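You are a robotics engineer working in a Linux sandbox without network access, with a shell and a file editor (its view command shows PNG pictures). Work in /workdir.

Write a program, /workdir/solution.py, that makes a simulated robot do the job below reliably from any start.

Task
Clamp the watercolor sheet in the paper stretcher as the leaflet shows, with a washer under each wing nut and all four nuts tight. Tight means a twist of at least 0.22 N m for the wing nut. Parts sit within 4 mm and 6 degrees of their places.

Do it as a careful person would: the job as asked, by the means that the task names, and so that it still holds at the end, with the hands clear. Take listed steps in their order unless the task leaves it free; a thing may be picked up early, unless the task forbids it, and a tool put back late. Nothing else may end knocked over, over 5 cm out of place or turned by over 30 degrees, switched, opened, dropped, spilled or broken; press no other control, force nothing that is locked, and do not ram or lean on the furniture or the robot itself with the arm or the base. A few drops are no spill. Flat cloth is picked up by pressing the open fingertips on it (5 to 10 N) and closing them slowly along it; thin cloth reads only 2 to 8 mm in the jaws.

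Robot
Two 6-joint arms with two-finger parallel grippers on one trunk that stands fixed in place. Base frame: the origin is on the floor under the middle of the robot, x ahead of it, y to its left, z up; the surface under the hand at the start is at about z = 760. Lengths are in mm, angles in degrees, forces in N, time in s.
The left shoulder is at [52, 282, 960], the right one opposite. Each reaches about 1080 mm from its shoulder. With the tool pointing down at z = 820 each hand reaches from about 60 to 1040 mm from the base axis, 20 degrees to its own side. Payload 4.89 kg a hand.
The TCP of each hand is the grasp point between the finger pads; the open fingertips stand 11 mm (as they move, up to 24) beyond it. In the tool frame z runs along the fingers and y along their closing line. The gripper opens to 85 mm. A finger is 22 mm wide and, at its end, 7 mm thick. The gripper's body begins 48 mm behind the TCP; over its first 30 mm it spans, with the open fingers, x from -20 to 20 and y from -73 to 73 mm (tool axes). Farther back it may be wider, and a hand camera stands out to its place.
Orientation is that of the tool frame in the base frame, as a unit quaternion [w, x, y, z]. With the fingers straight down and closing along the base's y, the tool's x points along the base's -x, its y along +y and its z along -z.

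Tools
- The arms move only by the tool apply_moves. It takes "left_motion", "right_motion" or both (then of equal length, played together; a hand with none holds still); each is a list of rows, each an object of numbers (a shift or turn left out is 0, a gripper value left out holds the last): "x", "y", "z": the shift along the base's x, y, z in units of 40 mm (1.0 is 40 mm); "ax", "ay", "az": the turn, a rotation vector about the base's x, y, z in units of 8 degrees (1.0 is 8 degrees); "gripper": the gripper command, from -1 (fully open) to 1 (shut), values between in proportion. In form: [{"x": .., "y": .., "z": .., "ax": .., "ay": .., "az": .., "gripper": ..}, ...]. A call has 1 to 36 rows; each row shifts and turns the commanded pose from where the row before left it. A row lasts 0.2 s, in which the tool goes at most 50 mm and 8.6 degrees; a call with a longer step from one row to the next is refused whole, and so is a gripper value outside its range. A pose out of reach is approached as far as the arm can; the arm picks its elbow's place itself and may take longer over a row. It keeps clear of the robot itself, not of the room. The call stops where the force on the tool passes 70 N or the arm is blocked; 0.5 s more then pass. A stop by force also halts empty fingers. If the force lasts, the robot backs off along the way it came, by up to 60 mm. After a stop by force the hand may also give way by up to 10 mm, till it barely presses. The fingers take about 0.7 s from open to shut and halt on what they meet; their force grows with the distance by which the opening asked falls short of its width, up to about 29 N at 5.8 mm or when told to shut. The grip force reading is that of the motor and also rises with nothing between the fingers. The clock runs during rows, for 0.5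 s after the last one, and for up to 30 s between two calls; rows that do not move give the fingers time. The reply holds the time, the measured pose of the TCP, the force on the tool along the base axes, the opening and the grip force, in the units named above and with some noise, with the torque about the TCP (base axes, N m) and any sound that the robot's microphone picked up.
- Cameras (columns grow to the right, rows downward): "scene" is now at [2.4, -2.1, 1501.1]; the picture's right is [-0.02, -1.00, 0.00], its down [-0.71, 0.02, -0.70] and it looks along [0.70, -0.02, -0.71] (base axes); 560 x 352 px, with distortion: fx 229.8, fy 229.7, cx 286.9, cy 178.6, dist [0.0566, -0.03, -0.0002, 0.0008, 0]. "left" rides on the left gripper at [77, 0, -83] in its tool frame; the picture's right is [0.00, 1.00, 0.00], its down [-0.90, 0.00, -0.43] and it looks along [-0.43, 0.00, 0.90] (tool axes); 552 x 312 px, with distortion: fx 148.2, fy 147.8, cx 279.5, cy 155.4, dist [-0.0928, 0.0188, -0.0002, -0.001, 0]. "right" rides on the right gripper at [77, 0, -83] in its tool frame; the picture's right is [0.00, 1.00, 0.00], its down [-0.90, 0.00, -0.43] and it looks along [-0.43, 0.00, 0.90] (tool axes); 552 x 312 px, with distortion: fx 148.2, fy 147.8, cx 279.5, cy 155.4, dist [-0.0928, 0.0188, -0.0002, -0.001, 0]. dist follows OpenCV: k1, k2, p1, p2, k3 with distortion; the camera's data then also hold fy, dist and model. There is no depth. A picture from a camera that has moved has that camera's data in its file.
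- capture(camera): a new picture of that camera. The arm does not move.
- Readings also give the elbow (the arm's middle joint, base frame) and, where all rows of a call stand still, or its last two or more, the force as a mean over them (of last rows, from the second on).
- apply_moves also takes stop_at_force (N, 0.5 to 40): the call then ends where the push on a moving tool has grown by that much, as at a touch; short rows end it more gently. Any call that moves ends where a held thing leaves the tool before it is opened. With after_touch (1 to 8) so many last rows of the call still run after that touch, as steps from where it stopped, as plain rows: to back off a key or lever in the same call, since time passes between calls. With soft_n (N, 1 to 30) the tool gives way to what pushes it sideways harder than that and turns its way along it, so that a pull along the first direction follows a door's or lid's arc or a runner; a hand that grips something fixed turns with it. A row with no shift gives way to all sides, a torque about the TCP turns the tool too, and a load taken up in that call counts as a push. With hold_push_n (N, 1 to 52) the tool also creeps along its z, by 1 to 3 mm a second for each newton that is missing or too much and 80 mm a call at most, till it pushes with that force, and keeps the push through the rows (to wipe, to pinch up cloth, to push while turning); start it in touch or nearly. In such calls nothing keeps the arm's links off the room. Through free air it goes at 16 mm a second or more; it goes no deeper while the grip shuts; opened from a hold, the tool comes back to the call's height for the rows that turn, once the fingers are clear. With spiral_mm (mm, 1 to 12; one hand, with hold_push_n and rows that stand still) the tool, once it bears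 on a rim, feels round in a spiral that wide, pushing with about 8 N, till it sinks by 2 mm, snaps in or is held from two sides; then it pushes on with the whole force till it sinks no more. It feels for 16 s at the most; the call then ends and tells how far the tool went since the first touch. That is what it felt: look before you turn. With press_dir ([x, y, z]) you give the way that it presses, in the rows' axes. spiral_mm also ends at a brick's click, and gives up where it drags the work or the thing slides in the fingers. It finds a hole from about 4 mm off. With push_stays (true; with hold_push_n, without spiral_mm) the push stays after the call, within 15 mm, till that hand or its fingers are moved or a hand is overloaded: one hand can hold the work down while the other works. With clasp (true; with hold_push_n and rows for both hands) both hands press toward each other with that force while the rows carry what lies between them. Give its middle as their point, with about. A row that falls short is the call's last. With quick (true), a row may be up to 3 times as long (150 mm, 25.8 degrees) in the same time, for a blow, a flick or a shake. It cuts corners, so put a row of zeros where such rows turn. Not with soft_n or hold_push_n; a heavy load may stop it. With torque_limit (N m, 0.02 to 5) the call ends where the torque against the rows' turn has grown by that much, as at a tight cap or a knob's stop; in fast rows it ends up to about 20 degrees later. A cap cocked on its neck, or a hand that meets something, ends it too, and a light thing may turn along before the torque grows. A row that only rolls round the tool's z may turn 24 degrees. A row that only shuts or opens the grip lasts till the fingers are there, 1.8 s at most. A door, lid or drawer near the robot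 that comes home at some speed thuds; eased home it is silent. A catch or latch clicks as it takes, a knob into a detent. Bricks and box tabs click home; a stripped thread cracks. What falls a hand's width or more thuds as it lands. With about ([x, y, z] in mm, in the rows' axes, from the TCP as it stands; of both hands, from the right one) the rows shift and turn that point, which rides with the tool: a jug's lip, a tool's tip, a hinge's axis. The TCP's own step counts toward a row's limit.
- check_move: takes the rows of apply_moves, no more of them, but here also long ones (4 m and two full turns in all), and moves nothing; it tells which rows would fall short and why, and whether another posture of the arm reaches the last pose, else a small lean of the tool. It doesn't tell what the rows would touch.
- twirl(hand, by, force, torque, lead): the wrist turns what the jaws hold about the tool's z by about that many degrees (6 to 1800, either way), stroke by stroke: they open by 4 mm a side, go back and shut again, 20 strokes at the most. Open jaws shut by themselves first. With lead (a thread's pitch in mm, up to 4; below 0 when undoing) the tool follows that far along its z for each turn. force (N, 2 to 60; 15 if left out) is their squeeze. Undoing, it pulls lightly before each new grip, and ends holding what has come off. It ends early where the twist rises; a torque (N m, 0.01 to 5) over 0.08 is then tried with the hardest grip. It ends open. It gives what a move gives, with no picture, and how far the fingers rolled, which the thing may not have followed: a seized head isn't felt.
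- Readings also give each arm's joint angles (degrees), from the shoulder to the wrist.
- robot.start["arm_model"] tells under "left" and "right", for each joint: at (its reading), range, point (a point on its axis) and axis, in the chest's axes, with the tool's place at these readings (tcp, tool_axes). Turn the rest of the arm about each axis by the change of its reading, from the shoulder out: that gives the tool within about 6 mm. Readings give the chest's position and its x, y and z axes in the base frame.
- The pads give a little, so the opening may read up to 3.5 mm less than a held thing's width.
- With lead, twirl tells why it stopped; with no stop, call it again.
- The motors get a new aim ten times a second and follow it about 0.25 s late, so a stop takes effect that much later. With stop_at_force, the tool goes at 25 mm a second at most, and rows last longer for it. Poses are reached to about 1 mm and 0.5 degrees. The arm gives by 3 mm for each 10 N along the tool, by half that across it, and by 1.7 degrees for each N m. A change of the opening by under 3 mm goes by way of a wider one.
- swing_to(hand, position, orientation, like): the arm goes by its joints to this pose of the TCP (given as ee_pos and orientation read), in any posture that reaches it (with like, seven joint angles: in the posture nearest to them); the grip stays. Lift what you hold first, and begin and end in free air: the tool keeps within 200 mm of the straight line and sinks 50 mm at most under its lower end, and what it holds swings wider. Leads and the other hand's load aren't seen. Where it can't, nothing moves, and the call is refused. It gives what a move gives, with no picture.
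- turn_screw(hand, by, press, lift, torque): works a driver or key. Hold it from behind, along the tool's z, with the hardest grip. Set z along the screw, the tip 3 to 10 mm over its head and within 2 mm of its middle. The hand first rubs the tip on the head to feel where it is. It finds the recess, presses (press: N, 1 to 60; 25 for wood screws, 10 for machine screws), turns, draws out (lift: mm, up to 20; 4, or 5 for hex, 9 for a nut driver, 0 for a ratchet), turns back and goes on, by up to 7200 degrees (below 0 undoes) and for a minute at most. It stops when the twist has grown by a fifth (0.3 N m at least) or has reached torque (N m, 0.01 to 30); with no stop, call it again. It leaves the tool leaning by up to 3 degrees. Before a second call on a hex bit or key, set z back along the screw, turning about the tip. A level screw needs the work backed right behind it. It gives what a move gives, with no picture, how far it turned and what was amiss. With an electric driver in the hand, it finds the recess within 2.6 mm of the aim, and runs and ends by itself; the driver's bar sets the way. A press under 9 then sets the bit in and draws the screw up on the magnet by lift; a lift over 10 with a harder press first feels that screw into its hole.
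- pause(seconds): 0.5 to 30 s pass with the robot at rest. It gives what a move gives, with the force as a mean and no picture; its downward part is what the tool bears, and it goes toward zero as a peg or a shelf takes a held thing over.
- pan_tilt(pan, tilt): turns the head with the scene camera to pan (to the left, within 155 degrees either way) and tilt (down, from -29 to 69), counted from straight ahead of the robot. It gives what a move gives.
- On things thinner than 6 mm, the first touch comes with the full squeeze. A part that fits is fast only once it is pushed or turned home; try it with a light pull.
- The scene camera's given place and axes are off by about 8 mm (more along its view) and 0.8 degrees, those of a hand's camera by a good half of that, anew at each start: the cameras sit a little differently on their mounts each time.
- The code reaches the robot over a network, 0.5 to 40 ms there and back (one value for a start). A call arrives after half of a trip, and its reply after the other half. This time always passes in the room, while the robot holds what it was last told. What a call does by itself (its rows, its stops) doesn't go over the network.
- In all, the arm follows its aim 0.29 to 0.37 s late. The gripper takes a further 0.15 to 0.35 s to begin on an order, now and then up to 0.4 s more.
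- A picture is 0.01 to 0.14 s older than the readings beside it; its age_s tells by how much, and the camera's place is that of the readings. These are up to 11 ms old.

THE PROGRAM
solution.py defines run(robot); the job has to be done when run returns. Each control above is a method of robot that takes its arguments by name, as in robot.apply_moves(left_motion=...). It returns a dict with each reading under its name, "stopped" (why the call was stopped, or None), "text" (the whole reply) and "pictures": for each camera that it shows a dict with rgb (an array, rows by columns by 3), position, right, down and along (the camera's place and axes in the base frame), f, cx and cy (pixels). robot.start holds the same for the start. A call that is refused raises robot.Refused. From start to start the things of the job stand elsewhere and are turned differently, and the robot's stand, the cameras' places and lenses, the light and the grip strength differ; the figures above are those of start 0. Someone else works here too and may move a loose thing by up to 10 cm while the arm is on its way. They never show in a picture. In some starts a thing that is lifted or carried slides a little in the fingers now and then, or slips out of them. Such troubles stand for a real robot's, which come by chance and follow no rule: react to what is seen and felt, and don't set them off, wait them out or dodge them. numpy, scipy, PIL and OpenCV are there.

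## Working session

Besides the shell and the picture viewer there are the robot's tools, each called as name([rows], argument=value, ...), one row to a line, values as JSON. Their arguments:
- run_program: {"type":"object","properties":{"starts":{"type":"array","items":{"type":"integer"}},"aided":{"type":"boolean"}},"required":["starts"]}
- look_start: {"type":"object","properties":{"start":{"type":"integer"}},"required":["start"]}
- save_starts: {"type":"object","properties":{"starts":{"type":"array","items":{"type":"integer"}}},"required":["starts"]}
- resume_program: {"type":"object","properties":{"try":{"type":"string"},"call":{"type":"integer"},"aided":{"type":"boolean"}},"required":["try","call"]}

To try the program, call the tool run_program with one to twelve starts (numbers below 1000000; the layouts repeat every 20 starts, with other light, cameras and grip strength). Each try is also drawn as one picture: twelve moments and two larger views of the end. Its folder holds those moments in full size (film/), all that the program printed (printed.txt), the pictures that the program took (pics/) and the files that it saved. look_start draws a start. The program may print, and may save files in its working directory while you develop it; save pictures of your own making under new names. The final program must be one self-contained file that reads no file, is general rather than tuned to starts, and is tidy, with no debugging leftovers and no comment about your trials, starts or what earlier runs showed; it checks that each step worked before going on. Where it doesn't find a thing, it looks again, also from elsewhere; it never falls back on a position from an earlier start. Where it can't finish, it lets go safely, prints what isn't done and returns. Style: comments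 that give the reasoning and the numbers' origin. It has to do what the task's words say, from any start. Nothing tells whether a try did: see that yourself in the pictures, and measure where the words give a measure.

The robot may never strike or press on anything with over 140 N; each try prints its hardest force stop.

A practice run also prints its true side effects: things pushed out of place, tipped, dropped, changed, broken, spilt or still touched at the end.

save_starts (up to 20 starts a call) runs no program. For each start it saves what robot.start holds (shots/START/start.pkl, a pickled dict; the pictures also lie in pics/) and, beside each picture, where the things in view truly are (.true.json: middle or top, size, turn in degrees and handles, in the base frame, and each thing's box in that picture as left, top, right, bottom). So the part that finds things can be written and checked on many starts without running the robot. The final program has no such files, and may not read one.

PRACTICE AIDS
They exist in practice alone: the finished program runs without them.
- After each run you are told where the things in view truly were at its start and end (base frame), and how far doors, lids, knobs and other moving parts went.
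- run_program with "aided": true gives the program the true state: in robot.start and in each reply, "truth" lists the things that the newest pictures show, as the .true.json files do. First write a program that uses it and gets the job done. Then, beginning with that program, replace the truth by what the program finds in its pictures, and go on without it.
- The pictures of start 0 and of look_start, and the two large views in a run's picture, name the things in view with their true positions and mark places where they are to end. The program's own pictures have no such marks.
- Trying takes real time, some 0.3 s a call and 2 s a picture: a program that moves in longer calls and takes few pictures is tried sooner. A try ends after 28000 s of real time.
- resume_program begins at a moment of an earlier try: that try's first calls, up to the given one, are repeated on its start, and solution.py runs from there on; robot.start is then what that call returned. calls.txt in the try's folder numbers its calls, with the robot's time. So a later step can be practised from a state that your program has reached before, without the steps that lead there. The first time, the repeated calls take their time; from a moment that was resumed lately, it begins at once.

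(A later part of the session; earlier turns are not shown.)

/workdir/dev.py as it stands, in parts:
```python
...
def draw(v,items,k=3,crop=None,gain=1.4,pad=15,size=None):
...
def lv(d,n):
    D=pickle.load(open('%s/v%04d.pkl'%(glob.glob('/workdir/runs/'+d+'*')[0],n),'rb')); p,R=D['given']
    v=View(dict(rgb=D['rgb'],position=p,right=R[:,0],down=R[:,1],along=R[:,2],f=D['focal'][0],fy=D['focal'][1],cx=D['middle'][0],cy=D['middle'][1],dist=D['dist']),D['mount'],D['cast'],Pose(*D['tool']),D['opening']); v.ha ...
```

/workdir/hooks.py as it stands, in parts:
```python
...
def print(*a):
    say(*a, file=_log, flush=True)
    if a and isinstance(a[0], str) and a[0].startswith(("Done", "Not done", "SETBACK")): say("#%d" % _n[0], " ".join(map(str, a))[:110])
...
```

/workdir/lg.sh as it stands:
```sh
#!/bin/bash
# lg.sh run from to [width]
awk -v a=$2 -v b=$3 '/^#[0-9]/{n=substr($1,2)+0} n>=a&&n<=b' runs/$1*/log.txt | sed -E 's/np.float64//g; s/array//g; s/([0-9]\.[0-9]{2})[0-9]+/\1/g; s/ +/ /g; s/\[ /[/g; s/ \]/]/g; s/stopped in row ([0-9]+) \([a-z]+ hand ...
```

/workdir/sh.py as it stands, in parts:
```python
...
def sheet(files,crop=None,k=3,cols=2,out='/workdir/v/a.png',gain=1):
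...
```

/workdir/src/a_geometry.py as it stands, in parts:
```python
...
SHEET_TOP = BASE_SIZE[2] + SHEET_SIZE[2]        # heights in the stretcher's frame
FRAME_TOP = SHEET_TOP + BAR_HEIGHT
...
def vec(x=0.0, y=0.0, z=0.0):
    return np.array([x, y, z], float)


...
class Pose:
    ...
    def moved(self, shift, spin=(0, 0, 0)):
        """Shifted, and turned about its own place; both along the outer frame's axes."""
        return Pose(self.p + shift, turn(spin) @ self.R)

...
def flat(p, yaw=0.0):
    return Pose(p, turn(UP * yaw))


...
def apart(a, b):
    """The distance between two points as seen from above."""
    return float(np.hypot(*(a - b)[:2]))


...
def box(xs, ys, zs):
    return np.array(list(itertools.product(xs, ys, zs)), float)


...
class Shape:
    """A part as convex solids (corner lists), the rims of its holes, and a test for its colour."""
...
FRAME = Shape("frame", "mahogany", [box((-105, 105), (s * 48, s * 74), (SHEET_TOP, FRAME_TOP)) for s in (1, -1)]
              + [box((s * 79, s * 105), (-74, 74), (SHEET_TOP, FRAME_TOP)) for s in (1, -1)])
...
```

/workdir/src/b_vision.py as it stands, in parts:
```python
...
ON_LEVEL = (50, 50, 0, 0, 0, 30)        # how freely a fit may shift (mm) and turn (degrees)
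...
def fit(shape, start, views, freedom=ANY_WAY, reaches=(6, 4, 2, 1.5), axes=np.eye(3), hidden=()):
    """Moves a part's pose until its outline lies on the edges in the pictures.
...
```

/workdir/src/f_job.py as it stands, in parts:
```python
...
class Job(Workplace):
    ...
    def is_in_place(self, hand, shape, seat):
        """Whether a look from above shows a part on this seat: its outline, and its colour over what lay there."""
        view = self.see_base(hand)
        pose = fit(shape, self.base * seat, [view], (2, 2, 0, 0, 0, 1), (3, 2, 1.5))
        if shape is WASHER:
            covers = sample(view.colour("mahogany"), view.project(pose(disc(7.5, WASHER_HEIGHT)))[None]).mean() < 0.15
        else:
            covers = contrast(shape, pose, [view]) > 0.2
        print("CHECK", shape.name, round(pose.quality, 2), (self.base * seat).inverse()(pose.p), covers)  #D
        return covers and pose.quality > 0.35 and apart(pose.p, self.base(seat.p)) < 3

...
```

```bash
cd /workdir && cat dev.py sh.py; ./lg.sh 019_start116 262 285 200; grep -h "base fits" runs/019_start1*/log.txt | sed -E 's/np.float64//g; s/array//g; s/[][(),]/ /g' | awk '{print $6}' | sort -n | uniq -c | awk '{printf "%s:%s ", $2,$1}'
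```

```text
import sys,glob,os,pickle,json,time
exec(open('/workdir/src/a_geometry.py').read()); exec(open('/workdir/src/b_vision.py').read())
if os.path.exists('/workdir/src/c_finding.py'): exec(open('/workdir/src/c_finding.py').read())
from sh import sheet
np.set_printoptions(precision=2,suppress=True,linewidth=160)
def loadrun(d,redo=False):
    D=pickle.load(open(d+'/data.pkl','rb'))
    V={n:View(p,tool=Pose(*pose)) for n,c,p,pose in D['tags']}
    for n,c,p,pose in D['tags']: V[n].hand=c
    T=D['truth']; get=lambda n:[t for t in T if t['name']==n]
    P=np.array(get('watercolor sheet')[0]['centre']); x=P[0]-36; yb=P[1]-590
    if redo or not os.path.exists(d+'/fix2.npy'):
        t=time.time()
        fr,z,e=calibrate([V['R%d'%i] for i in range(5)],(x-170,x+130,yb-360,yb+200),760,True); print(fr,z,e)
        fl,z,e=calibrate([V['L%d'%i] for i in range(1,5)],(x-170,x+130,P[1]-220,P[1]+330),760,True); print(fl,z,e,time.time()-t)
        np.save(d+'/fix2.npy',np.array([fl,fr]))
    fl,fr=np.load(d+'/fix2.npy')
    cast={'right':np.median([V['R%d'%i].cast for i in range(5)],0),'left':np.median([V['L%d'%i].cast for i in range(1,5)],0)}
    for v in V.values(): v.cast=cast[v.hand]; v.set_mount(fl if v.hand=='left' else fr)
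    return V,get,D,x,yb
def draw(v,items,k=3,crop=None,gain=1.4,pad=15,size=None):
    im=np.clip(cv2.resize(v.rgb,None,fx=k,fy=k,interpolation=cv2.INTER_CUBIC)*gain,0,255).astype('u1'); al=[]
    for s,p in items:
        pts,n,_=outline(s,p,v); uv=v.project(pts); al.append(uv)
        for a in uv:
            if abs(a).max()<2000: cv2.circle(im,(int((a[0]+.5)*k),int((a[1]+.5)*k)),1,(0,255,0),-1)
    if size:
        c=(np.median(np.concatenate(al),0)*k).astype(int); im=cv2.copyMakeBorder(im,size,size,size,size,0); c=np.clip(c,0,[552*k,312*k])
        return im[c[1]+size-size//2:c[1]+size+size//2,c[0]+size-size//2:c[0]+size+size//2]
    if crop: im=im[crop[1]*k:crop[3]*k,crop[0]*k:crop[2]*k]
    return im
def lv(d,n):
    D=pickle.load(open('%s/v%04d.pkl'%(glob.glob('/workdir/runs/'+d+'*')[0],n),'rb')); p,R=D['given']
    v=View(dict(rgb=D['rgb'],position=p,right=R[:,0],down=R[:,1],along=R[:,2],f=D['focal'][0],fy=D['focal'][1],cx=D['middle'][0],cy=D['middle'][1],dist=D['dist']),D['mount'],D['cast'],Pose(*D['tool']),D['opening']); v.hand=D['hand']; return v
import sys,pickle,numpy as np,cv2
from PIL import Image
def load(f):
    if f.endswith('.pkl'): return pickle.load(open(f,'rb'))['pic']['rgb']
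    return np.array(Image.open(f).convert('RGB'))
def sheet(files,crop=None,k=3,cols=2,out='/workdir/v/a.png',gain=1):
    ims=[]
    for f in files:
        a=load(f) if isinstance(f,str) else f
        if crop: a=a[crop[1]:crop[3],crop[0]:crop[2]]
        a=cv2.resize(a,None,fx=k,fy=k,interpolation=cv2.INTER_CUBIC)
        if gain!=1: a=np.clip(a*float(gain),0,255).astype(np.uint8)
        ims.append(a)
    h=max(a.shape[0] for a in ims); w=max(a.shape[1] for a in ims)
    rows=(len(ims)+cols-1)//cols
    W=np.zeros((rows*h,cols*w,3),np.uint8)
    for i,a in enumerate(ims): W[(i//cols)*h:(i//cols)*h+a.shape[0],(i%cols)*w:(i%cols)*w+a.shape[1]]=a
    Image.fromarray(W).save(out)
#262 t365 l n3 [593. 269.8 822.3] yaw -0.3 lean 0.2 F [0.4 0.7 0.3] T [-0.01 -0.01 0.] w 20.2 
#263 t366 l n2 [593. 269.5 868.8] yaw -0.3 lean 0.2 F [-0.4 -0.6 -0.2] T [0.02 0.01 -0.03] w 20.2 
#264 t369 l n10 [753.1 -78.3 859.9] yaw 0.2 lean 0.1 F [-0.1 0. -0.9] T [-0.02 0.02 0.] w 20.2 
#265 look left
 hover base 0.44 [0.04 0.73] 0.15
#266 t370 l n1 [754.4 -76.6 837.7] yaw 0.2 lean 0.1 F [0.1 0.9 0.3] T [0.02 -0.02 -0.03] w 20.2 {saf6} 
#267 t372 l n3 [750.6 -77.3 830.7] yaw 0.2 lean 0.2 F [-0.3 -0.5 -0.4] T [0.01 0.01 0.01] w 20.2 {saf6} 
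#268 t373 l n3 [752.4 -77.3 831.7] yaw 0.2 lean 0.1 F [0.4 0.2 0.2] T [0.01 0. -0.01] w 20.2 {saf6} 
#269 t375 l n8 [751.8 -78.2 822.8] yaw 0.2 lean 0.3 F [3.1 -0.9 0.9] T [-0.02 -0.03 0.02] w 20.2 {saf4} 
DEPTH washer 6.3 off [-0.29 0.29]
#270 t376 l n2 [751.7 -77.8 824.4] yaw 0.2 lean 0.3 F [1.4 -0.9 -0.9] T [-0.02 0.01 0.02] w 20.2 
#271 t378 l n3 [751.8 -77.7 819.2] yaw 0.2 lean 0.1 F [1.9 0.5 0.5] T [-0.01 0.01 0.03] w 20.2 {saf4} STOP3 touch
SEATED 2.3 [1.9 0.5 0.5]
#272 t379 l n2 [751.3 -77.5 820.7] yaw 0.2 lean 0.3 F [3.2 -3.3 -1.2] T [-0.01 -0.04 0.03] w 20.2 
#273 t380 l n2 [751.5 -77.3 819.1] yaw 0.2 lean 0.1 F [0. 0.4 1.] T [0. 0. -0.01] w 20.2 {saf4} STOP2 touch
SEATED 2.2 [0. 0.4 1.]
#274 t382 l n3 [752.5 -78. 819.3] yaw 0.2 lean 0.2 F [-2. 0.7 -0.7] T [-0.01 0.08 0.01] w 20.2 
#275 t383 l n2 [752.5 -78. 819.3] yaw 0.2 lean 0.1 F [-0.9 0.6 0.4] T [0.02 0.01 -0.02] w 20.2 {saf4} STOP2 touch
SEATED 2.4 [-0.9 0.6 0.4]
#276 t384 l n1 [753.5 -77.9 819.2] yaw 0.2 lean 0.2 F [-0.2 0.3 0.3] T [0. 0.02 -0.02] w 32.1 
#277 t385 l n2 [751.2 -78.7 869.5] yaw 0.2 lean 0.2 F [0.2 0.7 -1.4] T [-0.02 0.02 -0.02] w 32.1 
#278 t387 l n3 [722.5 14.7 936.4] yaw 3.0 lean 0.1 F [0. -0.3 0.8] T [0.01 0.01 0.] w 32.1 
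#279 look left
 base fits [(([685.72, 10.95]), 93.09, 0.68), (([685.73, 10.94]), 93.09, 0.68)]
CHECK washer 0.72 [-1.79 -2.57 0.] True
SETBACK the washer is not in its place
#280 t391 l n11 [689.3 493.4 907.4] yaw 0.1 lean 0.2 F [-0.6 -0.5 -0.4] T [-0.03 -0.01 0.] w 84.9 
#281 t394 r n11 [717.5 12.9 935.9] yaw 2.7 lean 0.2 F [0.1 0. 0.1] T [-0.02 -0.02 -0.03] w 85.5 
#282 look right
 base fits [(([684.3 , 10.41]), 93.04, 0.65), (([684.31, 10.42]), 93.03, 0.64)]
CHECK washer 0.74 [0.06 -1.59 0.] True
== a washer
#283 t398 r n3 [791.1 -80.6 917.8] yaw 0.3 lean 0.2 F [0.6 -0.3 -0.3] T [0.03 -0.01 0.] w 85.5 
#284 look right
#285 t401 r n9 [688.3 -465.1 906.6] yaw 0.1 lean 0.1 F [0. 0.2 0.3] T [0.05 0. -0.01] w 85.5 
0.29:1 0.5:2 0.51:1 0.52:1 0.53:2 0.54:3 0.55:2 0.56:1 0.57:4 0.58:7 0.59:7 0.6:7 0.61:10 0.62:9 0.63:13 0.64:12 0.65:21 0.66:11 0.67:12 0.68:10 0.69:10 0.7:12 0.71:15 0.72:17 0.73:13 0.74:16 0.75:13 0.76:14 0.77:13 0.78:8 0.79:13 0.8:3 0.81:4 0.82:6 0.83:3 0.84:2 0.85:1 0.86:1 0.87:2 0.89:1 0.91:2 0.92:1 0.95:1 
```

```bash
cd /workdir && cat > t26.py <<'E'
from dev import *
ims=[]
v=lv('019_start106',157); ims.append(draw(v,[(FRAME,flat((859.16,96.06,760),-167.54)),(FRAME,flat((687.46,58.04,760),102.16))],k=2))
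v=lv('019_start106',165); ims.append(draw(v,[(FRAME,flat((686.47,58.05,760),102.18))],k=5,crop=(170,90,390,215)))
v=lv('019_start116',279); ims.append(draw(v,[(FRAME,flat((685.72,10.95,760),93.09))],k=5,crop=(170,90,390,215)))
v=lv('019_start116',282); ims.append(draw(v,[(FRAME,flat((684.3,10.41,760),93.04))],k=5,crop=(170,90,390,215)))
sheet(ims,k=1,cols=2)
E
python3 t26.py
```

```text
(no output)
```

View /workdir/v/a.png

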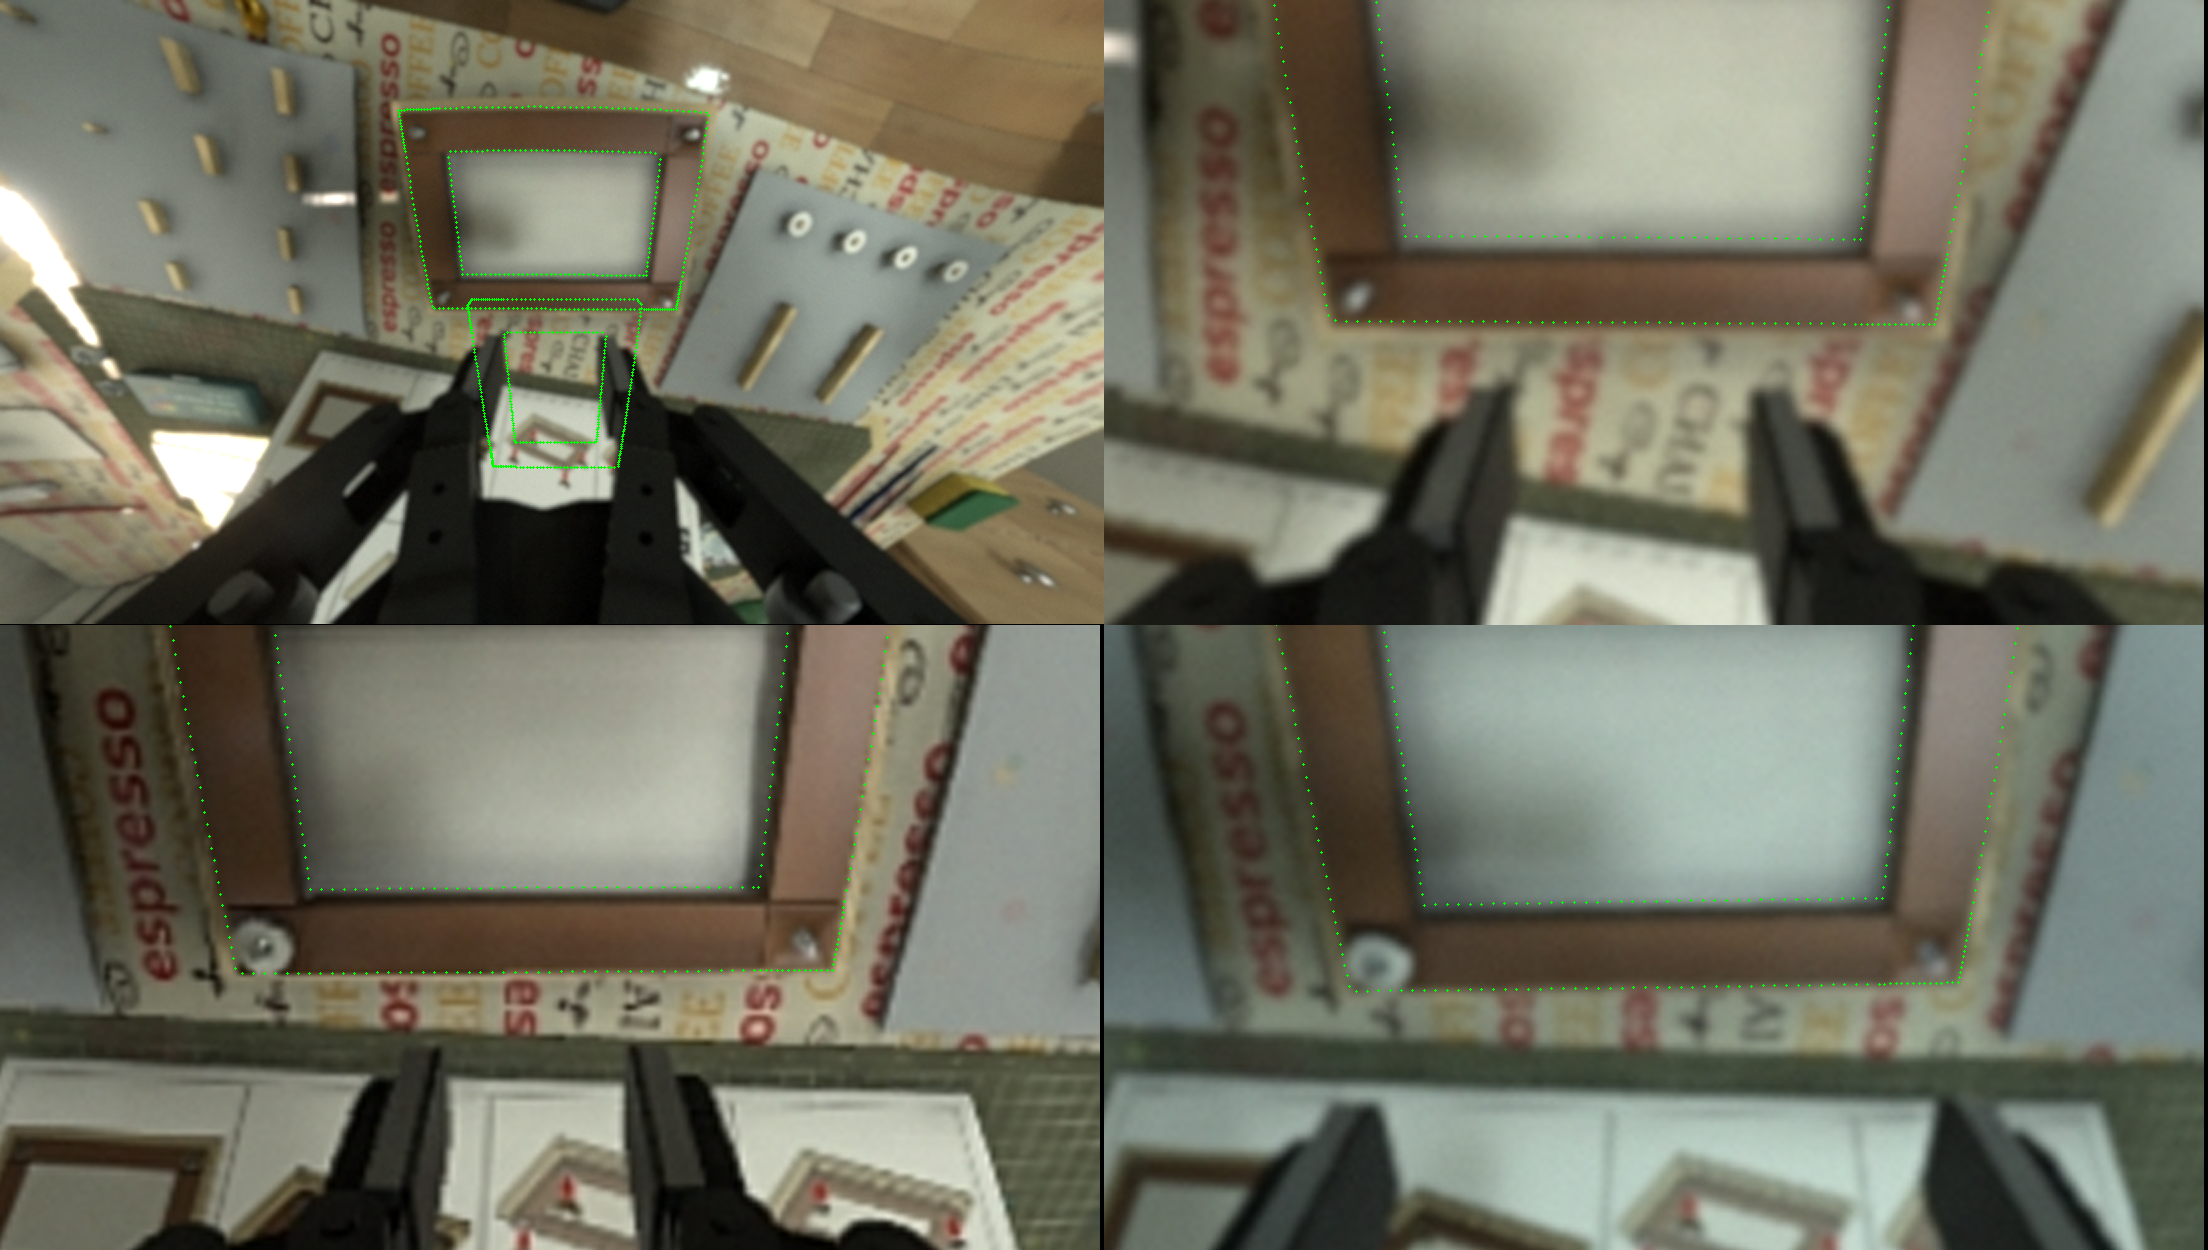

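```bash
cd /workdir && ls runs/019_start106 | grep -v '^v0' ; cat runs/019_start106/printed.txt | tail -5; grep -h "CHECK long bar\|CHECK short bar" runs/019_start1*/log.txt | cut -c1-70 | head -50 | awk '{printf "%s | ", $0; if(NR%2==0)print ""}'
```

```text
calls.txt
film
film.png
log.txt
pics
printed.txt
solution.py
#163 SETBACK the stretcher was not found
#293 SETBACK the wing nut has been moved
#363 SETBACK the fingers lost the wing nut
#823 Done: the sheet is clamped and all four wing nuts are tight.
CHECK short bar 0.65 [ 0.46 -0.8   0.  ] True | CHECK short bar 0.76 [0.74 0.73 0.  ] True | 
CHECK long bar 0.82 [0.98 1.37 0.  ] True | CHECK long bar 0.62 [ 1.36 -0.03  0.  ] True | 
CHECK short bar 0.45 [0.27 1.76 0.  ] True | CHECK short bar 0.82 [0.1  0.91 0.  ] True | 
CHECK long bar 0.08 [ 2.58 -1.54  0.  ] False | CHECK long bar 0.75 [0.52 0.72 0.  ] True | 
CHECK long bar 0.68 [ 1.82 -2.27  0.  ] True | CHECK short bar 0.72 [ 0.39 -1.19  0.  ] True | 
CHECK short bar 0.78 [-1.16  0.46  0.  ] True | CHECK long bar 0.78 [0.82 0.51 0.  ] True | 
CHECK long bar 0.65 [0.03 0.27 0.  ] True | CHECK short bar 0.07 [0.73 0.17 0.  ] False | 
CHECK short bar 0.61 [-0.4   0.07  0.  ] True | CHECK short bar 0.82 [0.44 0.62 0.  ] True | 
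CHECK long bar 0.79 [0.   0.96 0.  ] True | CHECK long bar 0.61 [1.49 0.17 0.  ] True | 
CHECK short bar 0.7 [ 0.65 -1.21  0.  ] True | CHECK short bar 0.77 [0.6  0.71 0.  ] True | 
CHECK long bar 0.75 [0.55 0.87 0.  ] True | CHECK long bar 0.71 [-0.54 -1.51  0.  ] True | 
CHECK short bar 0.53 [ 0.4 -0.6  0. ] True | CHECK short bar 0.7 [0.04 0.55 0.  ] True | 
CHECK long bar 0.78 [0.23 0.9  0.  ] True | CHECK long bar 0.65 [ 0.34 -2.56  0.  ] True | 
CHECK short bar 0.75 [ 0.6  -0.68  0.  ] True | CHECK short bar 0.75 [1.07 1.09 0.  ] True | 
CHECK long bar 0.78 [-1.19  0.74  0.  ] True | CHECK long bar 0.82 [ 1.94 -0.98  0.  ] True | 
CHECK short bar 0.55 [ 1.69 -0.29  0.  ] True | CHECK short bar 0.8 [-0.64  0.45  0.  ] True | 
CHECK long bar 0.8 [-0.74  1.    0.  ] True | CHECK long bar 0.67 [ 1.37 -0.65  0.  ] True | 
CHECK short bar 0.61 [ 1.64 -0.77  0.  ] True | CHECK short bar 0.77 [1.26 1.14 0.  ] True | 
CHECK long bar 0.8 [-0.49  1.27  0.  ] True | CHECK long bar 0.71 [-0.85 -0.39  0.  ] True | 
CHECK short bar 0.77 [-0.09 -0.54  0.  ] True | CHECK short bar 0.77 [-1.34  0.73  0.  ] True | 
CHECK long bar 0.69 [1.22 1.45 0.  ] True | CHECK long bar 0.66 [0.51 0.25 0.  ] True | 
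CHECK short bar 0.52 [0.49 0.46 0.  ] True | CHECK short bar 0.05 [-0.53 -1.86  0.  ] False | 
CHECK short bar 0.74 [0.   0.74 0.  ] True | CHECK long bar 0.75 [0.84 0.47 0.  ] True | 
CHECK long bar 0.57 [-0.28 -1.61  0.  ] True | CHECK short bar 0.59 [ 0.08 -0.98  0.  ] True | 
CHECK short bar 0.05 [-0.47 -1.84  0.  ] False | CHECK short bar 0.08 [ 0.14 -2.33  0.  ] False | 
```

```bash
cd /workdir && cat > t27.py <<'E'
from dev import *
import re
cases=[]
for d in sorted(glob.glob('runs/019_*')):
    L=open(d+'/log.txt').read().split('\n'); framed=False; n=None; k=0
    for l in L:
        if l.startswith('== a washer'): framed=True
        m=re.match(r'#(\d+) look',l)
        if m: n=int(m.group(1))
        if framed and 'base fits' in l:
            x=[float(t) for t in re.findall(r'-?\d+\.\d*',l.replace('float64',''))]
            k+=1
            if k%3==1: cases.append((d[5:],n,flat((x[0],x[1],760),x[2])))
print(len(cases))
def frame(p,w=0,top=FRAME_TOP):
    return Shape("frame","mahogany",[box((-105,105),(s*(48+p-w),s*(74+p+w)),(SHEET_TOP,top)) for s in (1,-1)]+[box((s*(79+p-w),s*(105+p+w)),(-74,74),(SHEET_TOP,top)) for s in (1,-1)])
V=[lv(d,n) for d,n,_ in cases]
res={}
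for p,w in ((0,0),(0.5,0),(0.9,0),(1.3,0),(0.9,-0.4),(0.9,0.4),(1.3,-.4)):
    S=frame(p,w); R=[]
    for v,(d,n,b) in zip(V,cases):
        r=[fit(S,b.moved(o),[v],ON_LEVEL,(4,2,1.5)) for o in (vec(2,1),vec(-2,-1))]
        R.append((max(x.quality for x in r),apart(r[0].p,r[1].p),*(r[0].p-b.p)[:2]))
    R=np.array(R); print(p,w,R.mean(0),np.percentile(R[:,0],[5,50]),np.percentile(R[:,1],[50,90,100]))
E
time python3 t27.py
```

```text
68
0 0 [ 0.67  0.02  0.01 -0.  ] [0.57 0.67] [0.01 0.03 0.49]
0.5 0 [0.71 0.01 0.28 0.04] [0.63 0.71] [0.01 0.02 0.1 ]
0.9 0 [0.71 0.01 0.53 0.11] [0.58 0.7 ] [0.01 0.03 0.04]
1.3 0 [0.61 0.02 0.78 0.32] [0.44 0.6 ] [0.01 0.04 0.09]
0.9 -0.4 [0.67 0.01 0.34 0.22] [0.54 0.67] [0.   0.02 0.04]
0.9 0.4 [ 0.63  0.01  0.63 -0.05] [0.5  0.62] [0.   0.02 0.09]
1.3 -0.4 [0.62 0.02 0.62 0.49] [0.47 0.61] [0.01 0.04 0.1 ]
real	1m18.525s
user	1m14.025s
sys	0m0.533s
```

```bash
cd /workdir && grep -h "^NUT" runs/019_start1*/log.txt | tr -d '[]' | awk '{x+=$2;y+=$3;z+=$4;xx+=$2*$2;yy+=$3*$3;n++}END{print n,x/n,y/n,z/n,sqrt(xx/n),sqrt(yy/n)}'; for k in "wing nut" washer "short bar" "long bar"; do echo $k; grep -h "^DEPTH $k" runs/019_start1*/log.txt | sed "s/DEPTH $k //" | awk '{printf "%s ", $1}'; echo; done; grep -h "^SPIRAL" runs/019_start1*/log.txt | tr -d '\n' | sed 's/SPIRAL/|/g; s/  */ /g'
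```

```text
48 0.00708333 -0.449583 -1.29479 1.00663 1.35051
wing nut
2.1 -0.2 1.4 -0.1 -0.6 1.2 1.3 -0.2 0.3 -0.5 0.6 1.0 -0.2 1.1 0.2 0.2 0.1 0.2 1.4 -0.3 0.7 1.4 1.0 1.1 0.0 1.1 1.0 0.9 1.1 1.2 1.5 1.1 -1.0 1.0 1.6 -0.0 1.1 0.8 0.8 1.2 -0.1 0.8 1.5 -1.3 -0.0 0.0 -3.8 1.4 
washer
6.5 3.3 0.61 6.1 6.2 3.7 6.0 -0.1 6.6 6.6 0.1 6.3 5.9 1.3 0.8 5.3 5.3 5.8 6.11 5.8 5.1 6.0 6.8 5.2 0.7 4.7 5.7 1.0 6.59 6.3 6.0 7.6 6.2 0.2 5.2 5.9 5.6 6.6 6.0 5.5 6.3 5.21 6.3 5.9 5.8 5.6 6.0 5.7 7.0 
short bar
6.09 5.33 5.8 6.45 5.99 5.99 4.9 6.1 -2.42 5.93 6.23 6.39 5.79 6.34 6.38 5.53 6.0 6.75 5.5 6.84 7.44 6.04 5.64 5.03 3.31 5.5 5.48 6.67 
long bar
5.75 6.08 6.56 -2.62 3.73 2.72 3.32 1.38 6.11 6.34 5.87 7.0 2.02 5.3 1.4 1.14 6.52 5.99 5.56 6.17 4.63 5.31 5.87 6.16 6.48 1.74 6.0 6.12 5.55 6.47 0.17 
| 10.31 [-6.35 2.21]| 0.9 [-3.02 -5.24]| 1.2 [-2.19 -0.02]| 12.68 [-0.08 -3.17]| 20.32 [-1.04 0.54]| 15.18 [ 1.47 -0.71]| 3.7 [0.27 0.73]| 1.0 [0.58 1.72]| 1.1 [-1.49 -1. ]| 10.7 [-0.83 0.08]| 1.9 [-0.9 -1.09]| -0.2 [0.06 0.91]| 0.7 [0.21 0.04]| 19.68 [0.46 0.67]| 18.72 [-0.25 -0.73]| 19.9 [-0.2 0.98]| 11.1 [-10.34 0.91]| 11.5 [-0.24 0.58]| 0.8 [-1.04 0.28]| 1.4 [-0.71 0.5 ]| 1.3 [-0.79 -0.18]| 16.54 [0.62 7.45]| 1.3 [-2.6 0.06]| 1.7 [-3.44 1.39]| 1.0 [-2.89 -0.06]| 11.1 [ 0.84 -0.37]| 10.9 [-8.36 1.31]| 1.0 [-0.16 -0.01]| 10.8 [0.68 1.18]| 0.6 [-3.34 -3.82]| 1.5 [ 1.64 -0.66]| 18.74 [0.99 1.5 ]| 1.1 [-1.01 0.65]| 1.0 [-0.21 -0.49]| 14.17 [0.71 0.56]| 1.1 [ 0.73 -2.3 ]| 1.8 [ 2.87 -2.04]| -2.8 [-2.1 -0.44]
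```

```bash
cd /workdir && ./lg.sh 019_start103 526 545 190; echo; ./lg.sh 019_start104 612 626 190; echo;  ./lg.sh 019_start117 428 440 190; echo; ./lg.sh 019_start117 560 572 190
```

```text
#526 t911 r n1 [587.8 -314.7 868.7] yaw 0.1 lean 0.3 F [1. -0.1 0.2] T [0.01 -0.03 -0.03] w 20.1 
#527 t913 r n6 [588.7 -133.2 838.4] yaw 0.1 lean 0.0 F [-0.1 -1.1 -0.6] T [0.02 -0.05 0.01] w 20.1 
#528 look right
#529 t914 r n1 [588.6 -134.5 867.7] yaw -0.0 lean 0.2 F [-0.7 0.1 -0.3] T [-0.04 0.01 0.] w 20.1 
#530 t915 r n3 [588.9 -223.3 838.5] yaw 0.1 lean 0.5 F [0. -0.4 0.3] T [0.02 0.01 -0.01] w 20.1 
#531 look right
 nut (([529.87, -217.56, 759.72]), 0.65, 1.49)
locate wing nut [531.37 -223.87 771.] -> (([529.62, -217.55, 760.]), 108.5, 0.0)
#532 t918 r n1 [589. -222.7 867.] yaw 0.1 lean 0.5 F [0.1 -0.2 0.5] T [0.02 0.02 0.] w 20.1 
#533 t921 r n10 [528.3 -218.4 826.] yaw -71.9 lean 0.3 F [0.9 -0.6 0.] T [-0.04 0.02 0.02] w 18.4 
#534 look right
take wing nut [0.33 -0.44 -0.] 0.74
#535 t922 r n3 [530.2 -217.3 809.5] yaw -71.3 lean 0.2 F [-0.6 -0.7 0.] T [0.05 0. 0.01] w 18.4 {saf6} 
#536 t924 r n4 [530. -217.2 796.8] yaw -71.3 lean 0.3 F [0. 0.5 0.1] T [0.04 0. 0.] w 18.4 {saf5} 
#537 t925 r n1 [530. -217.2 796.8] yaw -71.6 lean 0.3 F [0.6 0.2 0.4] T [0.02 0. 0.] w 3.3 
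#538 t926 r n3 [530.1 -217.3 822.] yaw -71.6 lean 0.3 F [-0.2 0. 0.9] T [0. 0.02 -0.03] w 3.3 
#539 t928 r n2 [529.8 -217.2 867.2] yaw -71.6 lean 0.3 F [0.3 0.6 0.3] T [-0.03 0. -0.01] w 3.3 
#540 t933 r n26 [614.3 -69.2 874.6] yaw 98.6 lean 0.2 F [0.2 -0.6 -0.3] T [-0.01 -0.04 -0.01] w 0.0 STOP25 held thing left the tool; the commanded pose is now the measured 
SETBACK the right hand was stopped: STOP25 held thing left the tool; the commanded pose is now the measured one
#541 t934 r n1 [614.3 -69.5 874.4] yaw 98.4 lean 0.1 F [-0.4 -1.3 -0.4] T [0.01 0. -0.01] w 18.0 
#542 t938 r n13 [723.4 44.6 936.5] yaw -0.0 lean 0.4 F [0.2 0. 0.8] T [0. -0.01 -0.02] w 18.0 
#543 look right
 base fits [(([685.93, 45.13]), 90.47, 0.69), (([685.93, 45.12]), 90.46, 0.69)]
#544 t940 r n6 [682.9 -137.3 866.8] yaw -0.0 lean 0.4 F [-0.3 -0.3 -0.1] T [0.01 -0.02 0.03] w 20.0 
#545 look right

#612 look right
 nut (([579.88, -363.64, 767.87]), 0.64, 1.00)
locate wing nut [580.76 -365.44 771.] -> (([579.69, -363.6 , 768.]), 140.3, 0.0)
#613 t952 r n1 [634.1 -367.5 866.8] yaw 0.5 lean 0.2 F [0.1 0.5 0.4] T [-0.04 -0.05 0.01] w 20.3 
#614 t954 r n7 [582.8 -362.5 835.5] yaw -39.9 lean 0.1 F [-0.6 0.2 0.2] T [0.05 -0.01 0.01] w 18.0 
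#615 look right
take wing nut [0.33 -0.41 -0.06] 0.77
#616 t955 r n3 [579.9 -364.2 817.5] yaw -39.8 lean 0.1 F [0.3 -0.4 0.3] T [-0.01 0.01 0.01] w 18.0 {saf6} 
#617 t956 r n3 [578.6 -363.3 817.7] yaw -39.8 lean 0.1 F [-1.3 -0.4 -0.5] T [0.02 -0.03 -0.01] w 18.0 {saf6} 
#618 t958 r n3 [579.8 -363.2 817.7] yaw -39.8 lean 0.1 F [0.2 -0.1 0.] T [0.01 0.02 0.01] w 18.0 {saf6} 
#619 t959 r n4 [580. -363.9 804.3] yaw -39.8 lean 0.1 F [-0.1 0.4 -0.7] T [0.01 -0.02 0.] w 18.0 {saf5} 
#620 t960 r n1 [580.1 -363.8 804.2] yaw -39.8 lean 0.5 F [0.3 -0.1 0.4] T [-0.02 0. -0.03] w 3.2 
#621 t962 r n3 [579.6 -362.8 828.4] yaw -39.8 lean 0.5 F [-0.6 0.2 0.4] T [0. 0.02 0.02] w 3.2 
#622 t963 r n1 [579.1 -362.2 868.4] yaw -39.8 lean 0.5 F [-0.3 -0.8 0.2] T [0.01 -0.01 -0.03] w 3.2 
#623 t965 r n22 [631.7 -139.3 868.2] yaw 36.1 lean 0.5 F [-0.5 -0.1 -0.4] T [0.08 -0.07 0.03] w 0.0 STOP12 held thing left the tool; the commanded pose is now the measured 
SETBACK the right hand was stopped: STOP12 held thing left the tool; the commanded pose is now the measured one
#624 t967 r n1 [631.4 -140.9 868.4] yaw 35.7 lean 0.5 F [0.2 0.1 0.1] T [-0.03 0. 0.] w 18.2 
#625 t968 r n5 [673.2 49. 938.3] yaw 0.6 lean 0.2 F [-0.1 1.4 -0.3] T [0.01 0.02 -0.02] w 18.2 
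#626 look right
 base fits [(([635.37, 50.32]), 90.79, 0.75), (([635.37, 50.32]), 90.8, 0.75)]

#428 look right
 nut (([653.37, -462.36, 759.7]), 0.68, 4.08)
locate wing nut [651.89 -460.45 771.] -> (([652.98, -462.89, 760.]), 87.5, 0.0)
#429 t644 r n1 [705.7 -457.7 867.6] yaw 0.1 lean 0.1 F [0.9 0.2 -1.1] T [0. -0.02 0.02] w 20.2 
#430 t647 r n12 [657.8 -465.9 826.6] yaw 87.7 lean 0.1 F [0.8 -0.5 0.2] T [0.01 0.04 0.] w 17.7 
#431 look right
take wing nut [-0.82 -0.3 -0.03] 0.64
#432 t649 r n3 [651.6 -462.6 809.8] yaw 87.6 lean 0.2 F [0.2 0.8 -0.7] T [-0.01 0. 0.01] w 17.7 {saf6} 
#433 t650 r n3 [653. -462.7 809.9] yaw 87.6 lean 0.2 F [-0.3 0.6 -0.4] T [0. 0.05 -0.01] w 17.7 {saf6} 
#434 t651 r n4 [652.7 -462.7 796.4] yaw 87.6 lean 0.2 F [-0.5 -0.8 0.1] T [0. -0.02 -0.02] w 17.7 {saf5} 
#435 t653 r n1 [652.7 -462.7 796.4] yaw 87.6 lean 0.2 F [0.6 0.1 0.8] T [-0.03 0.03 -0.01] w 3.3 
#436 t654 r n3 [653.3 -462.6 821.] yaw 87.6 lean 0.2 F [1.2 0.9 0.4] T [-0.01 0. -0.02] w 3.3 
#437 t655 r n2 [652.7 -463.4 867.6] yaw 87.6 lean 0.2 F [-0.6 0.2 -0.5] T [-0.03 -0.04 -0.01] w 3.3 
#438 t658 r n10 [758.4 -41.1 875.] yaw 118.7 lean 0.5 F [-0.2 0. 0.] T [-0.02 0.02 0.01] w 0.0 STOP10 held thing left the tool; the commanded pose is now the measured 
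SETBACK the right hand was stopped: STOP10 held thing left the tool; the commanded pose is now the measured one
#439 t661 r n1 [758.4 -40.4 875.1] yaw 118.7 lean 0.5 F [-0.8 0.9 0.8] T [-0.01 -0.01 0.03] w 18.1 
#440 t664 r n15 [734.8 50.7 936.3] yaw -0.5 lean 0.1 F [-0.4 0. -0.4] T [0.01 0.01 -0.01] w 18.1 

#560 t878 r n1 [758.3 -457.8 868.2] yaw 0.1 lean 0.2 F [-0.2 -0.2 -0.5] T [0.01 0.01 0.01] w 20.0 
#561 t880 r n5 [708.1 -458.4 827.7] yaw -26.1 lean 0.2 F [0.1 -0.3 0.1] T [-0.01 -0.03 0.02] w 17.9 
#562 look right
take wing nut [-0.47 0.44 -0.04] 0.73
#563 t882 r n3 [705.8 -459.8 810.2] yaw -26.1 lean 0.2 F [-0.6 1.1 0.1] T [0. 0.01 0.] w 17.9 {saf6} 
#564 t883 r n3 [706.7 -459.4 810.5] yaw -26.1 lean 0.2 F [0.4 0.6 0.8] T [-0.04 -0.01 0.] w 17.9 {saf6} 
#565 t884 r n4 [707.2 -459.7 794.9] yaw -26.1 lean 0.6 F [0.9 0.1 -0.5] T [0.03 0.02 0.03] w 17.9 {saf5} 
#566 t886 r n3 [707.2 -459.6 796.1] yaw -26.1 lean 0.2 F [0.7 -0.2 0.8] T [-0.02 -0.02 -0.02] w 17.9 {saf6} 
#567 t887 r n1 [707.2 -459.7 796.] yaw -26.1 lean 0.2 F [0.8 0.4 -0.2] T [0. -0.01 -0.02] w 3.1 
#568 t888 r n3 [706.1 -459.3 821.3] yaw -26.1 lean 0.2 F [-0.6 -0.1 -0.3] T [0.02 -0.04 -0.02] w 3.1 
#569 t890 r n2 [705.8 -458.5 867.1] yaw -26.1 lean 0.2 F [0.8 0. -0.7] T [0. 0.03 0.03] w 3.1 
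#570 t892 r n20 [722.5 -270.4 870.4] yaw 22.7 lean 0.3 F [-0.4 0.5 0.8] T [-0.03 -0.01 0.01] w 0.0 STOP8 held thing left the tool; the commanded pose is now the measured 
SETBACK the right hand was stopped: STOP8 held thing left the tool; the commanded pose is now the measured one
#571 t893 r n1 [722.7 -272.1 870.4] yaw 22.6 lean 0.3 F [-0.3 0.5 0.4] T [-0.02 0. 0.] w 18.1 
#572 t895 r n8 [733.6 50.3 936.4] yaw -0.9 lean 0.2 F [0.3 -0.4 -0.5] T [-0.02 0.01 0.02] w 18.1 
```

```bash
cd /workdir && ./lg.sh 019_start116 505 517 170; ./lg.sh 019_start116 535 545 170;  ./lg.sh 019_start116 560 606 170
```

```text
#505 t811 r n1 [599. -295.4 866.7] yaw 0.1 lean 0.1 F [-0.2 -0.4 0.4] T [0.01 0.01 -0.01] w 20.1 
#506 t813 r n4 [603.4 -389.6 840.9] yaw -0.2 lean 0.1 F [0.3 -0.9 1.1] T [-0.01 -0.01 0.03] w 20.1 
#507 look right
 nut (([548.67, -381.4 , 763.43]), 0.56, 77.19)
locate wing nut [544.38 -387.34 771.] -> (([548.67, -381.4 , 763.43]), -86.7, 77.2)
#508 t816 r n1 [602.3 -389.4 868.7] yaw -0.3 lean 0.1 F [-0.6 0.3 -0.7] T [-0.01 -0.02 0.03] w 20.1 
#509 t817 r n4 [521.7 -383.2 811.5] yaw 7.0 lean 9.6 F [1. 0.3 0.4] T [0.02 -0.02 -0.02] w 46.1 
#510 look right
take wing nut [1.43 0.99 -0.01] 0.59
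#511 t819 r n3 [522.5 -385.1 797.] yaw 7.0 lean 9.6 F [-0.1 0.6 -0.2] T [-0.01 0.03 -0.02] w 46.1 {saf6} 
#512 t820 r n3 [524.2 -385.4 797.2] yaw 7.0 lean 9.6 F [-0.3 -0.8 0.1] T [-0.01 -0.01 0.02] w 46.1 {saf6} 
#513 t821 r n3 [524.4 -384.3 797.1] yaw 7.0 lean 9.6 F [0. -0.7 0.] T [-0.01 -0.01 0.03] w 46.1 {saf6} 
#514 t823 r n4 [526. -384.2 783.5] yaw 6.9 lean 10.1 F [-0.1 -0.3 1.4] T [-0.04 -0.02 -0.01] w 46.1 {saf5} 
#515 t824 r n1 [526.6 -385.3 787.8] yaw 6.9 lean 10.4 F [-1.2 -3.3 11.9] T [-0.08 -0.12 -0.04] w 3.6 
#516 t826 r n1 [526.5 -385.2 787.9] yaw 6.9 lean 10.6 F [0.3 0.1 0.5] T [0.01 -0.01 0.02] w 46.0 
SETBACK the fingers did not get hold of the wing nut
#517 t828 r n4 [521.9 -382.8 807.1] yaw 6.8 lean 10.2 F [-0.6 0.6 -0.9] T [0.02 0. 0.] w 46.0 
#535 t850 r n1 [606.6 -382.1 870.1] yaw -0.1 lean 0.3 F [0.2 -0.6 0.8] T [0.02 -0.01 0.02] w 20.1 
#536 t852 r n4 [536.9 -375.4 815.3] yaw -8.4 lean 9.9 F [-0.3 -0.3 0.5] T [-0.03 0.03 -0.01] w 46.2 
#537 look right
take wing nut [0.19 -0.76 -0.06] 0.64
#538 t853 r n3 [538.6 -377.3 800.7] yaw -8.4 lean 9.9 F [0.2 -1.3 0.] T [0.01 0.02 -0.01] w 46.2 {saf6} 
#539 t854 r n3 [538.5 -377.2 800.7] yaw -8.4 lean 9.9 F [0.6 -0.5 -0.2] T [0.01 -0.02 -0.01] w 46.2 {saf6} 
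#540 t856 r n3 [539.6 -377.4 800.6] yaw -8.4 lean 9.9 F [0.6 0.7 -0.5] T [-0.02 -0.05 0.01] w 46.2 {saf6} 
#541 t857 r n4 [542.4 -376.5 787.2] yaw -8.4 lean 10.0 F [0.6 0.4 0.1] T [0.01 0.04 -0.01] w 46.2 {saf5} 
#542 t858 r n3 [542.1 -378.1 787.1] yaw -8.4 lean 10.0 F [-0.2 0.1 0.7] T [0.03 -0.01 0.03] w 46.2 {saf6} 
#543 t860 r n1 [542.1 -378.1 787.] yaw -8.4 lean 9.9 F [-0.7 -0.6 0.4] T [0.02 0.01 0.01] w 13.6 
#544 t861 r n1 [542.1 -378.1 787.] yaw -8.4 lean 9.9 F [-0.4 -0.3 0.] T [0. -0.01 0.] w 46.2 
SETBACK the fingers did not get hold of the wing nut
#545 t863 r n4 [538.1 -376.9 812.8] yaw -8.4 lean 9.9 F [-0.7 0.2 0.6] T [0.01 -0.03 0.02] w 46.2 
#560 t881 r n1 [618.4 -291.3 866.2] yaw -0.2 lean 0.3 F [-0.3 -0.7 -0.8] T [0.01 -0.01 -0.04] w 20.2 
#561 t882 r n3 [618.3 -378.1 831.8] yaw -0.2 lean 0.3 F [-1. 0.4 0.] T [0. 0. -0.02] w 20.2 
#562 look right
 nut (([560.69, -386.09, 773.99]), 0.42, 90.70)
locate wing nut [560.54 -380.35 765.99] -> (([560.69, -386.09, 773.99]), -136.5, 90.7)
#563 t885 r n1 [620.1 -378.1 866.6] yaw -0.2 lean 0.3 F [-0.5 -0.3 -0.2] T [-0.02 -0.04 0.02] w 20.2 
#564 t888 r n9 [538.7 -365.4 822.6] yaw -47.2 lean 10.0 F [0.1 -0.7 0.3] T [0.02 -0.02 -0.01] w 46.2 
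#565 look right
take wing nut [1.66 0.66 0.02] 0.35
#566 t889 r n3 [544. -367.8 806.8] yaw -47.2 lean 10.0 F [-0.2 0. 0.3] T [0.03 0.03 0.02] w 46.2 {saf6} 
#567 t891 r n4 [544.2 -370.2 792.5] yaw -47.2 lean 10.0 F [-0.7 -0.3 0.4] T [0.01 0.01 0.03] w 46.2 {saf5} 
#568 t892 r n3 [545.4 -369.2 792.3] yaw -47.2 lean 10.0 F [0. 0. -0.6] T [0.02 -0.03 0.02] w 46.2 {saf6} 
#569 t893 r n1 [545.9 -369.3 792.2] yaw -47.3 lean 10.0 F [0.2 0.1 1.3] T [0.01 0.01 -0.01] w 0.2 
#570 t895 r n1 [545.9 -369.3 792.3] yaw -47.4 lean 10.0 F [0. 0.3 0.3] T [0.02 -0.01 -0.02] w 45.9 
SETBACK the fingers did not get hold of the wing nut
#571 t897 r n4 [542.1 -366.5 817.1] yaw -47.4 lean 10.0 F [-1.1 -0.6 -0.4] T [0.06 0.04 -0.01] w 45.9 
#572 t898 r n2 [542. -366. 868.] yaw -47.4 lean 10.0 F [-0.3 -0.3 0.3] T [0. 0. 0.02] w 45.9 
#573 t900 r n10 [715.1 13.3 939.6] yaw 2.6 lean 0.4 F [0.4 0.1 0.6] T [-0.02 0.01 -0.03] w 45.9 
#574 look right
 base fits [(([679.89, 11.24]), 92.43, 0.64), (([679.89, 11.22]), 92.44, 0.64)]
#575 t905 r n4 [796.7 15.2 862.3] yaw -0.1 lean 0.3 F [0.4 -1.1 -0.6] T [0.02 0. -0.01] w 20.4 
#576 look right
#577 t906 r n1 [795.6 14.4 869.1] yaw -0.1 lean 0.3 F [-0.6 -0.3 0.7] T [-0.01 0. -0.01] w 20.4 
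#578 t907 r n4 [745.2 156.9 874.5] yaw -0.1 lean 0.3 F [0. 0.7 0.1] T [-0.02 0.01 0.01] w 20.4 
#579 look right
#580 t908 r n3 [790.8 100.8 866.4] yaw -0.1 lean 0.6 F [-1. -0.3 0.6] T [-0.01 -0.01 0.] w 20.4 
#581 look right
 nut None
#582 t912 r n15 [614.5 -476.8 841.3] yaw 0.2 lean 0.4 F [0.7 -0.5 -0.3] T [0. -0.04 0.02] w 20.4 
#583 look right
#584 t913 r n1 [615.1 -478.8 868.] yaw 0.2 lean 0.4 F [-0.7 -0.8 -0.2] T [-0.04 0. -0.04] w 20.4 
#585 t915 r n6 [619.5 -294.6 841.8] yaw 0.1 lean 0.3 F [0.7 0.2 -0.2] T [-0.01 0.04 0.] w 20.4 
#586 look right
#587 t916 r n1 [619. -293.9 868.9] yaw 0.1 lean 0.3 F [0.2 -0.5 0.3] T [0. 0. 0.] w 20.4 
#588 t917 r n4 [617.2 -387.7 839.3] yaw 0.2 lean 0.4 F [0.7 0.4 -0.9] T [-0.02 0.02 -0.01] w 20.4 
#589 look right
 nut (([553.9 , -396.45, 766.67]), 0.65, 87.18)
locate wing nut [560.69 -386.09 773.99] -> (([553.9 , -396.45, 766.67]), -63.0, 87.2)
#590 t920 r n1 [617.5 -387.1 867.2] yaw 0.2 lean 0.2 F [-0.6 -0.1 0.6] T [0.03 0.01 0.01] w 20.4 
#591 t922 r n6 [528.4 -406.3 817.4] yaw 25.8 lean 10.1 F [-0.3 -0.4 -0.4] T [-0.02 0.01 -0.01] w 45.9 
#592 look right
take wing nut [0.07 -1.2 -0.18] 0.52
#593 t924 r n3 [532.4 -409.1 798.8] yaw 25.8 lean 10.1 F [-1.1 -0.5 0.2] T [0. 0.02 0.02] w 45.9 {saf6} 
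#594 t925 r n3 [531.1 -406.9 797.7] yaw 25.8 lean 10.1 F [0.2 0.1 0.4] T [-0.03 0.01 0.01] w 45.9 {saf6} 
#595 t926 r n3 [530.2 -408. 799.7] yaw 25.8 lean 10.1 F [-0.8 -0.5 -0.2] T [0.01 0.02 0.] w 45.9 {saf6} 
#596 t927 r n3 [531.2 -408. 798.8] yaw 25.8 lean 10.1 F [-0.1 0. 0.] T [-0.01 -0.02 0.01] w 45.9 {saf6} 
#597 t929 r n4 [531.7 -405.4 785.] yaw 25.8 lean 10.1 F [0.6 0.1 -0.1] T [0. 0.01 -0.01] w 45.9 {saf5} 
#598 t930 r n3 [533.7 -407.7 785.8] yaw 25.8 lean 10.1 F [0.4 0.6 0.6] T [0. 0.03 -0.01] w 45.9 {saf6} 
#599 t931 r n3 [533.7 -407.7 784.9] yaw 25.8 lean 10.1 F [-0.1 0.2 0.3] T [-0.01 0. 0.01] w 45.9 {saf6} 
#600 t933 r n3 [533.9 -405.6 784.] yaw 25.8 lean 10.1 F [0.2 0.9 -0.6] T [0. 0. 0.01] w 45.9 {saf6} 
#601 t934 r n3 [533.7 -405.8 786.3] yaw 25.8 lean 10.1 F [0.2 -0.5 0.3] T [0.02 -0.03 0.01] w 45.9 {saf6} 
#602 t935 r n3 [533.8 -406.8 786.2] yaw 25.8 lean 10.1 F [0.1 0.4 0.2] T [0.01 -0.01 0.] w 45.9 {saf6} 
#603 t937 r n1 [534.2 -407. 788.9] yaw 25.8 lean 10.4 F [-0.3 -1. 7.2] T [0.09 0.03 0.02] w 22.4 
#604 t938 r n3 [533.3 -406.2 810.2] yaw 25.6 lean 10.1 F [0. -0.5 -0.2] T [-0.01 0. 0.01] w 22.4 
#605 t939 r n2 [533.7 -408.2 869.6] yaw 25.6 lean 10.1 F [-0.4 0. 0.2] T [0. 0. 0.] w 21.9 
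#606 t943 r n15 [679. 40. 867.8] yaw -87.6 lean 0.2 F [0.3 0.3 0.7] T [-0.02 -0.01 0.02] w 21.9 
```

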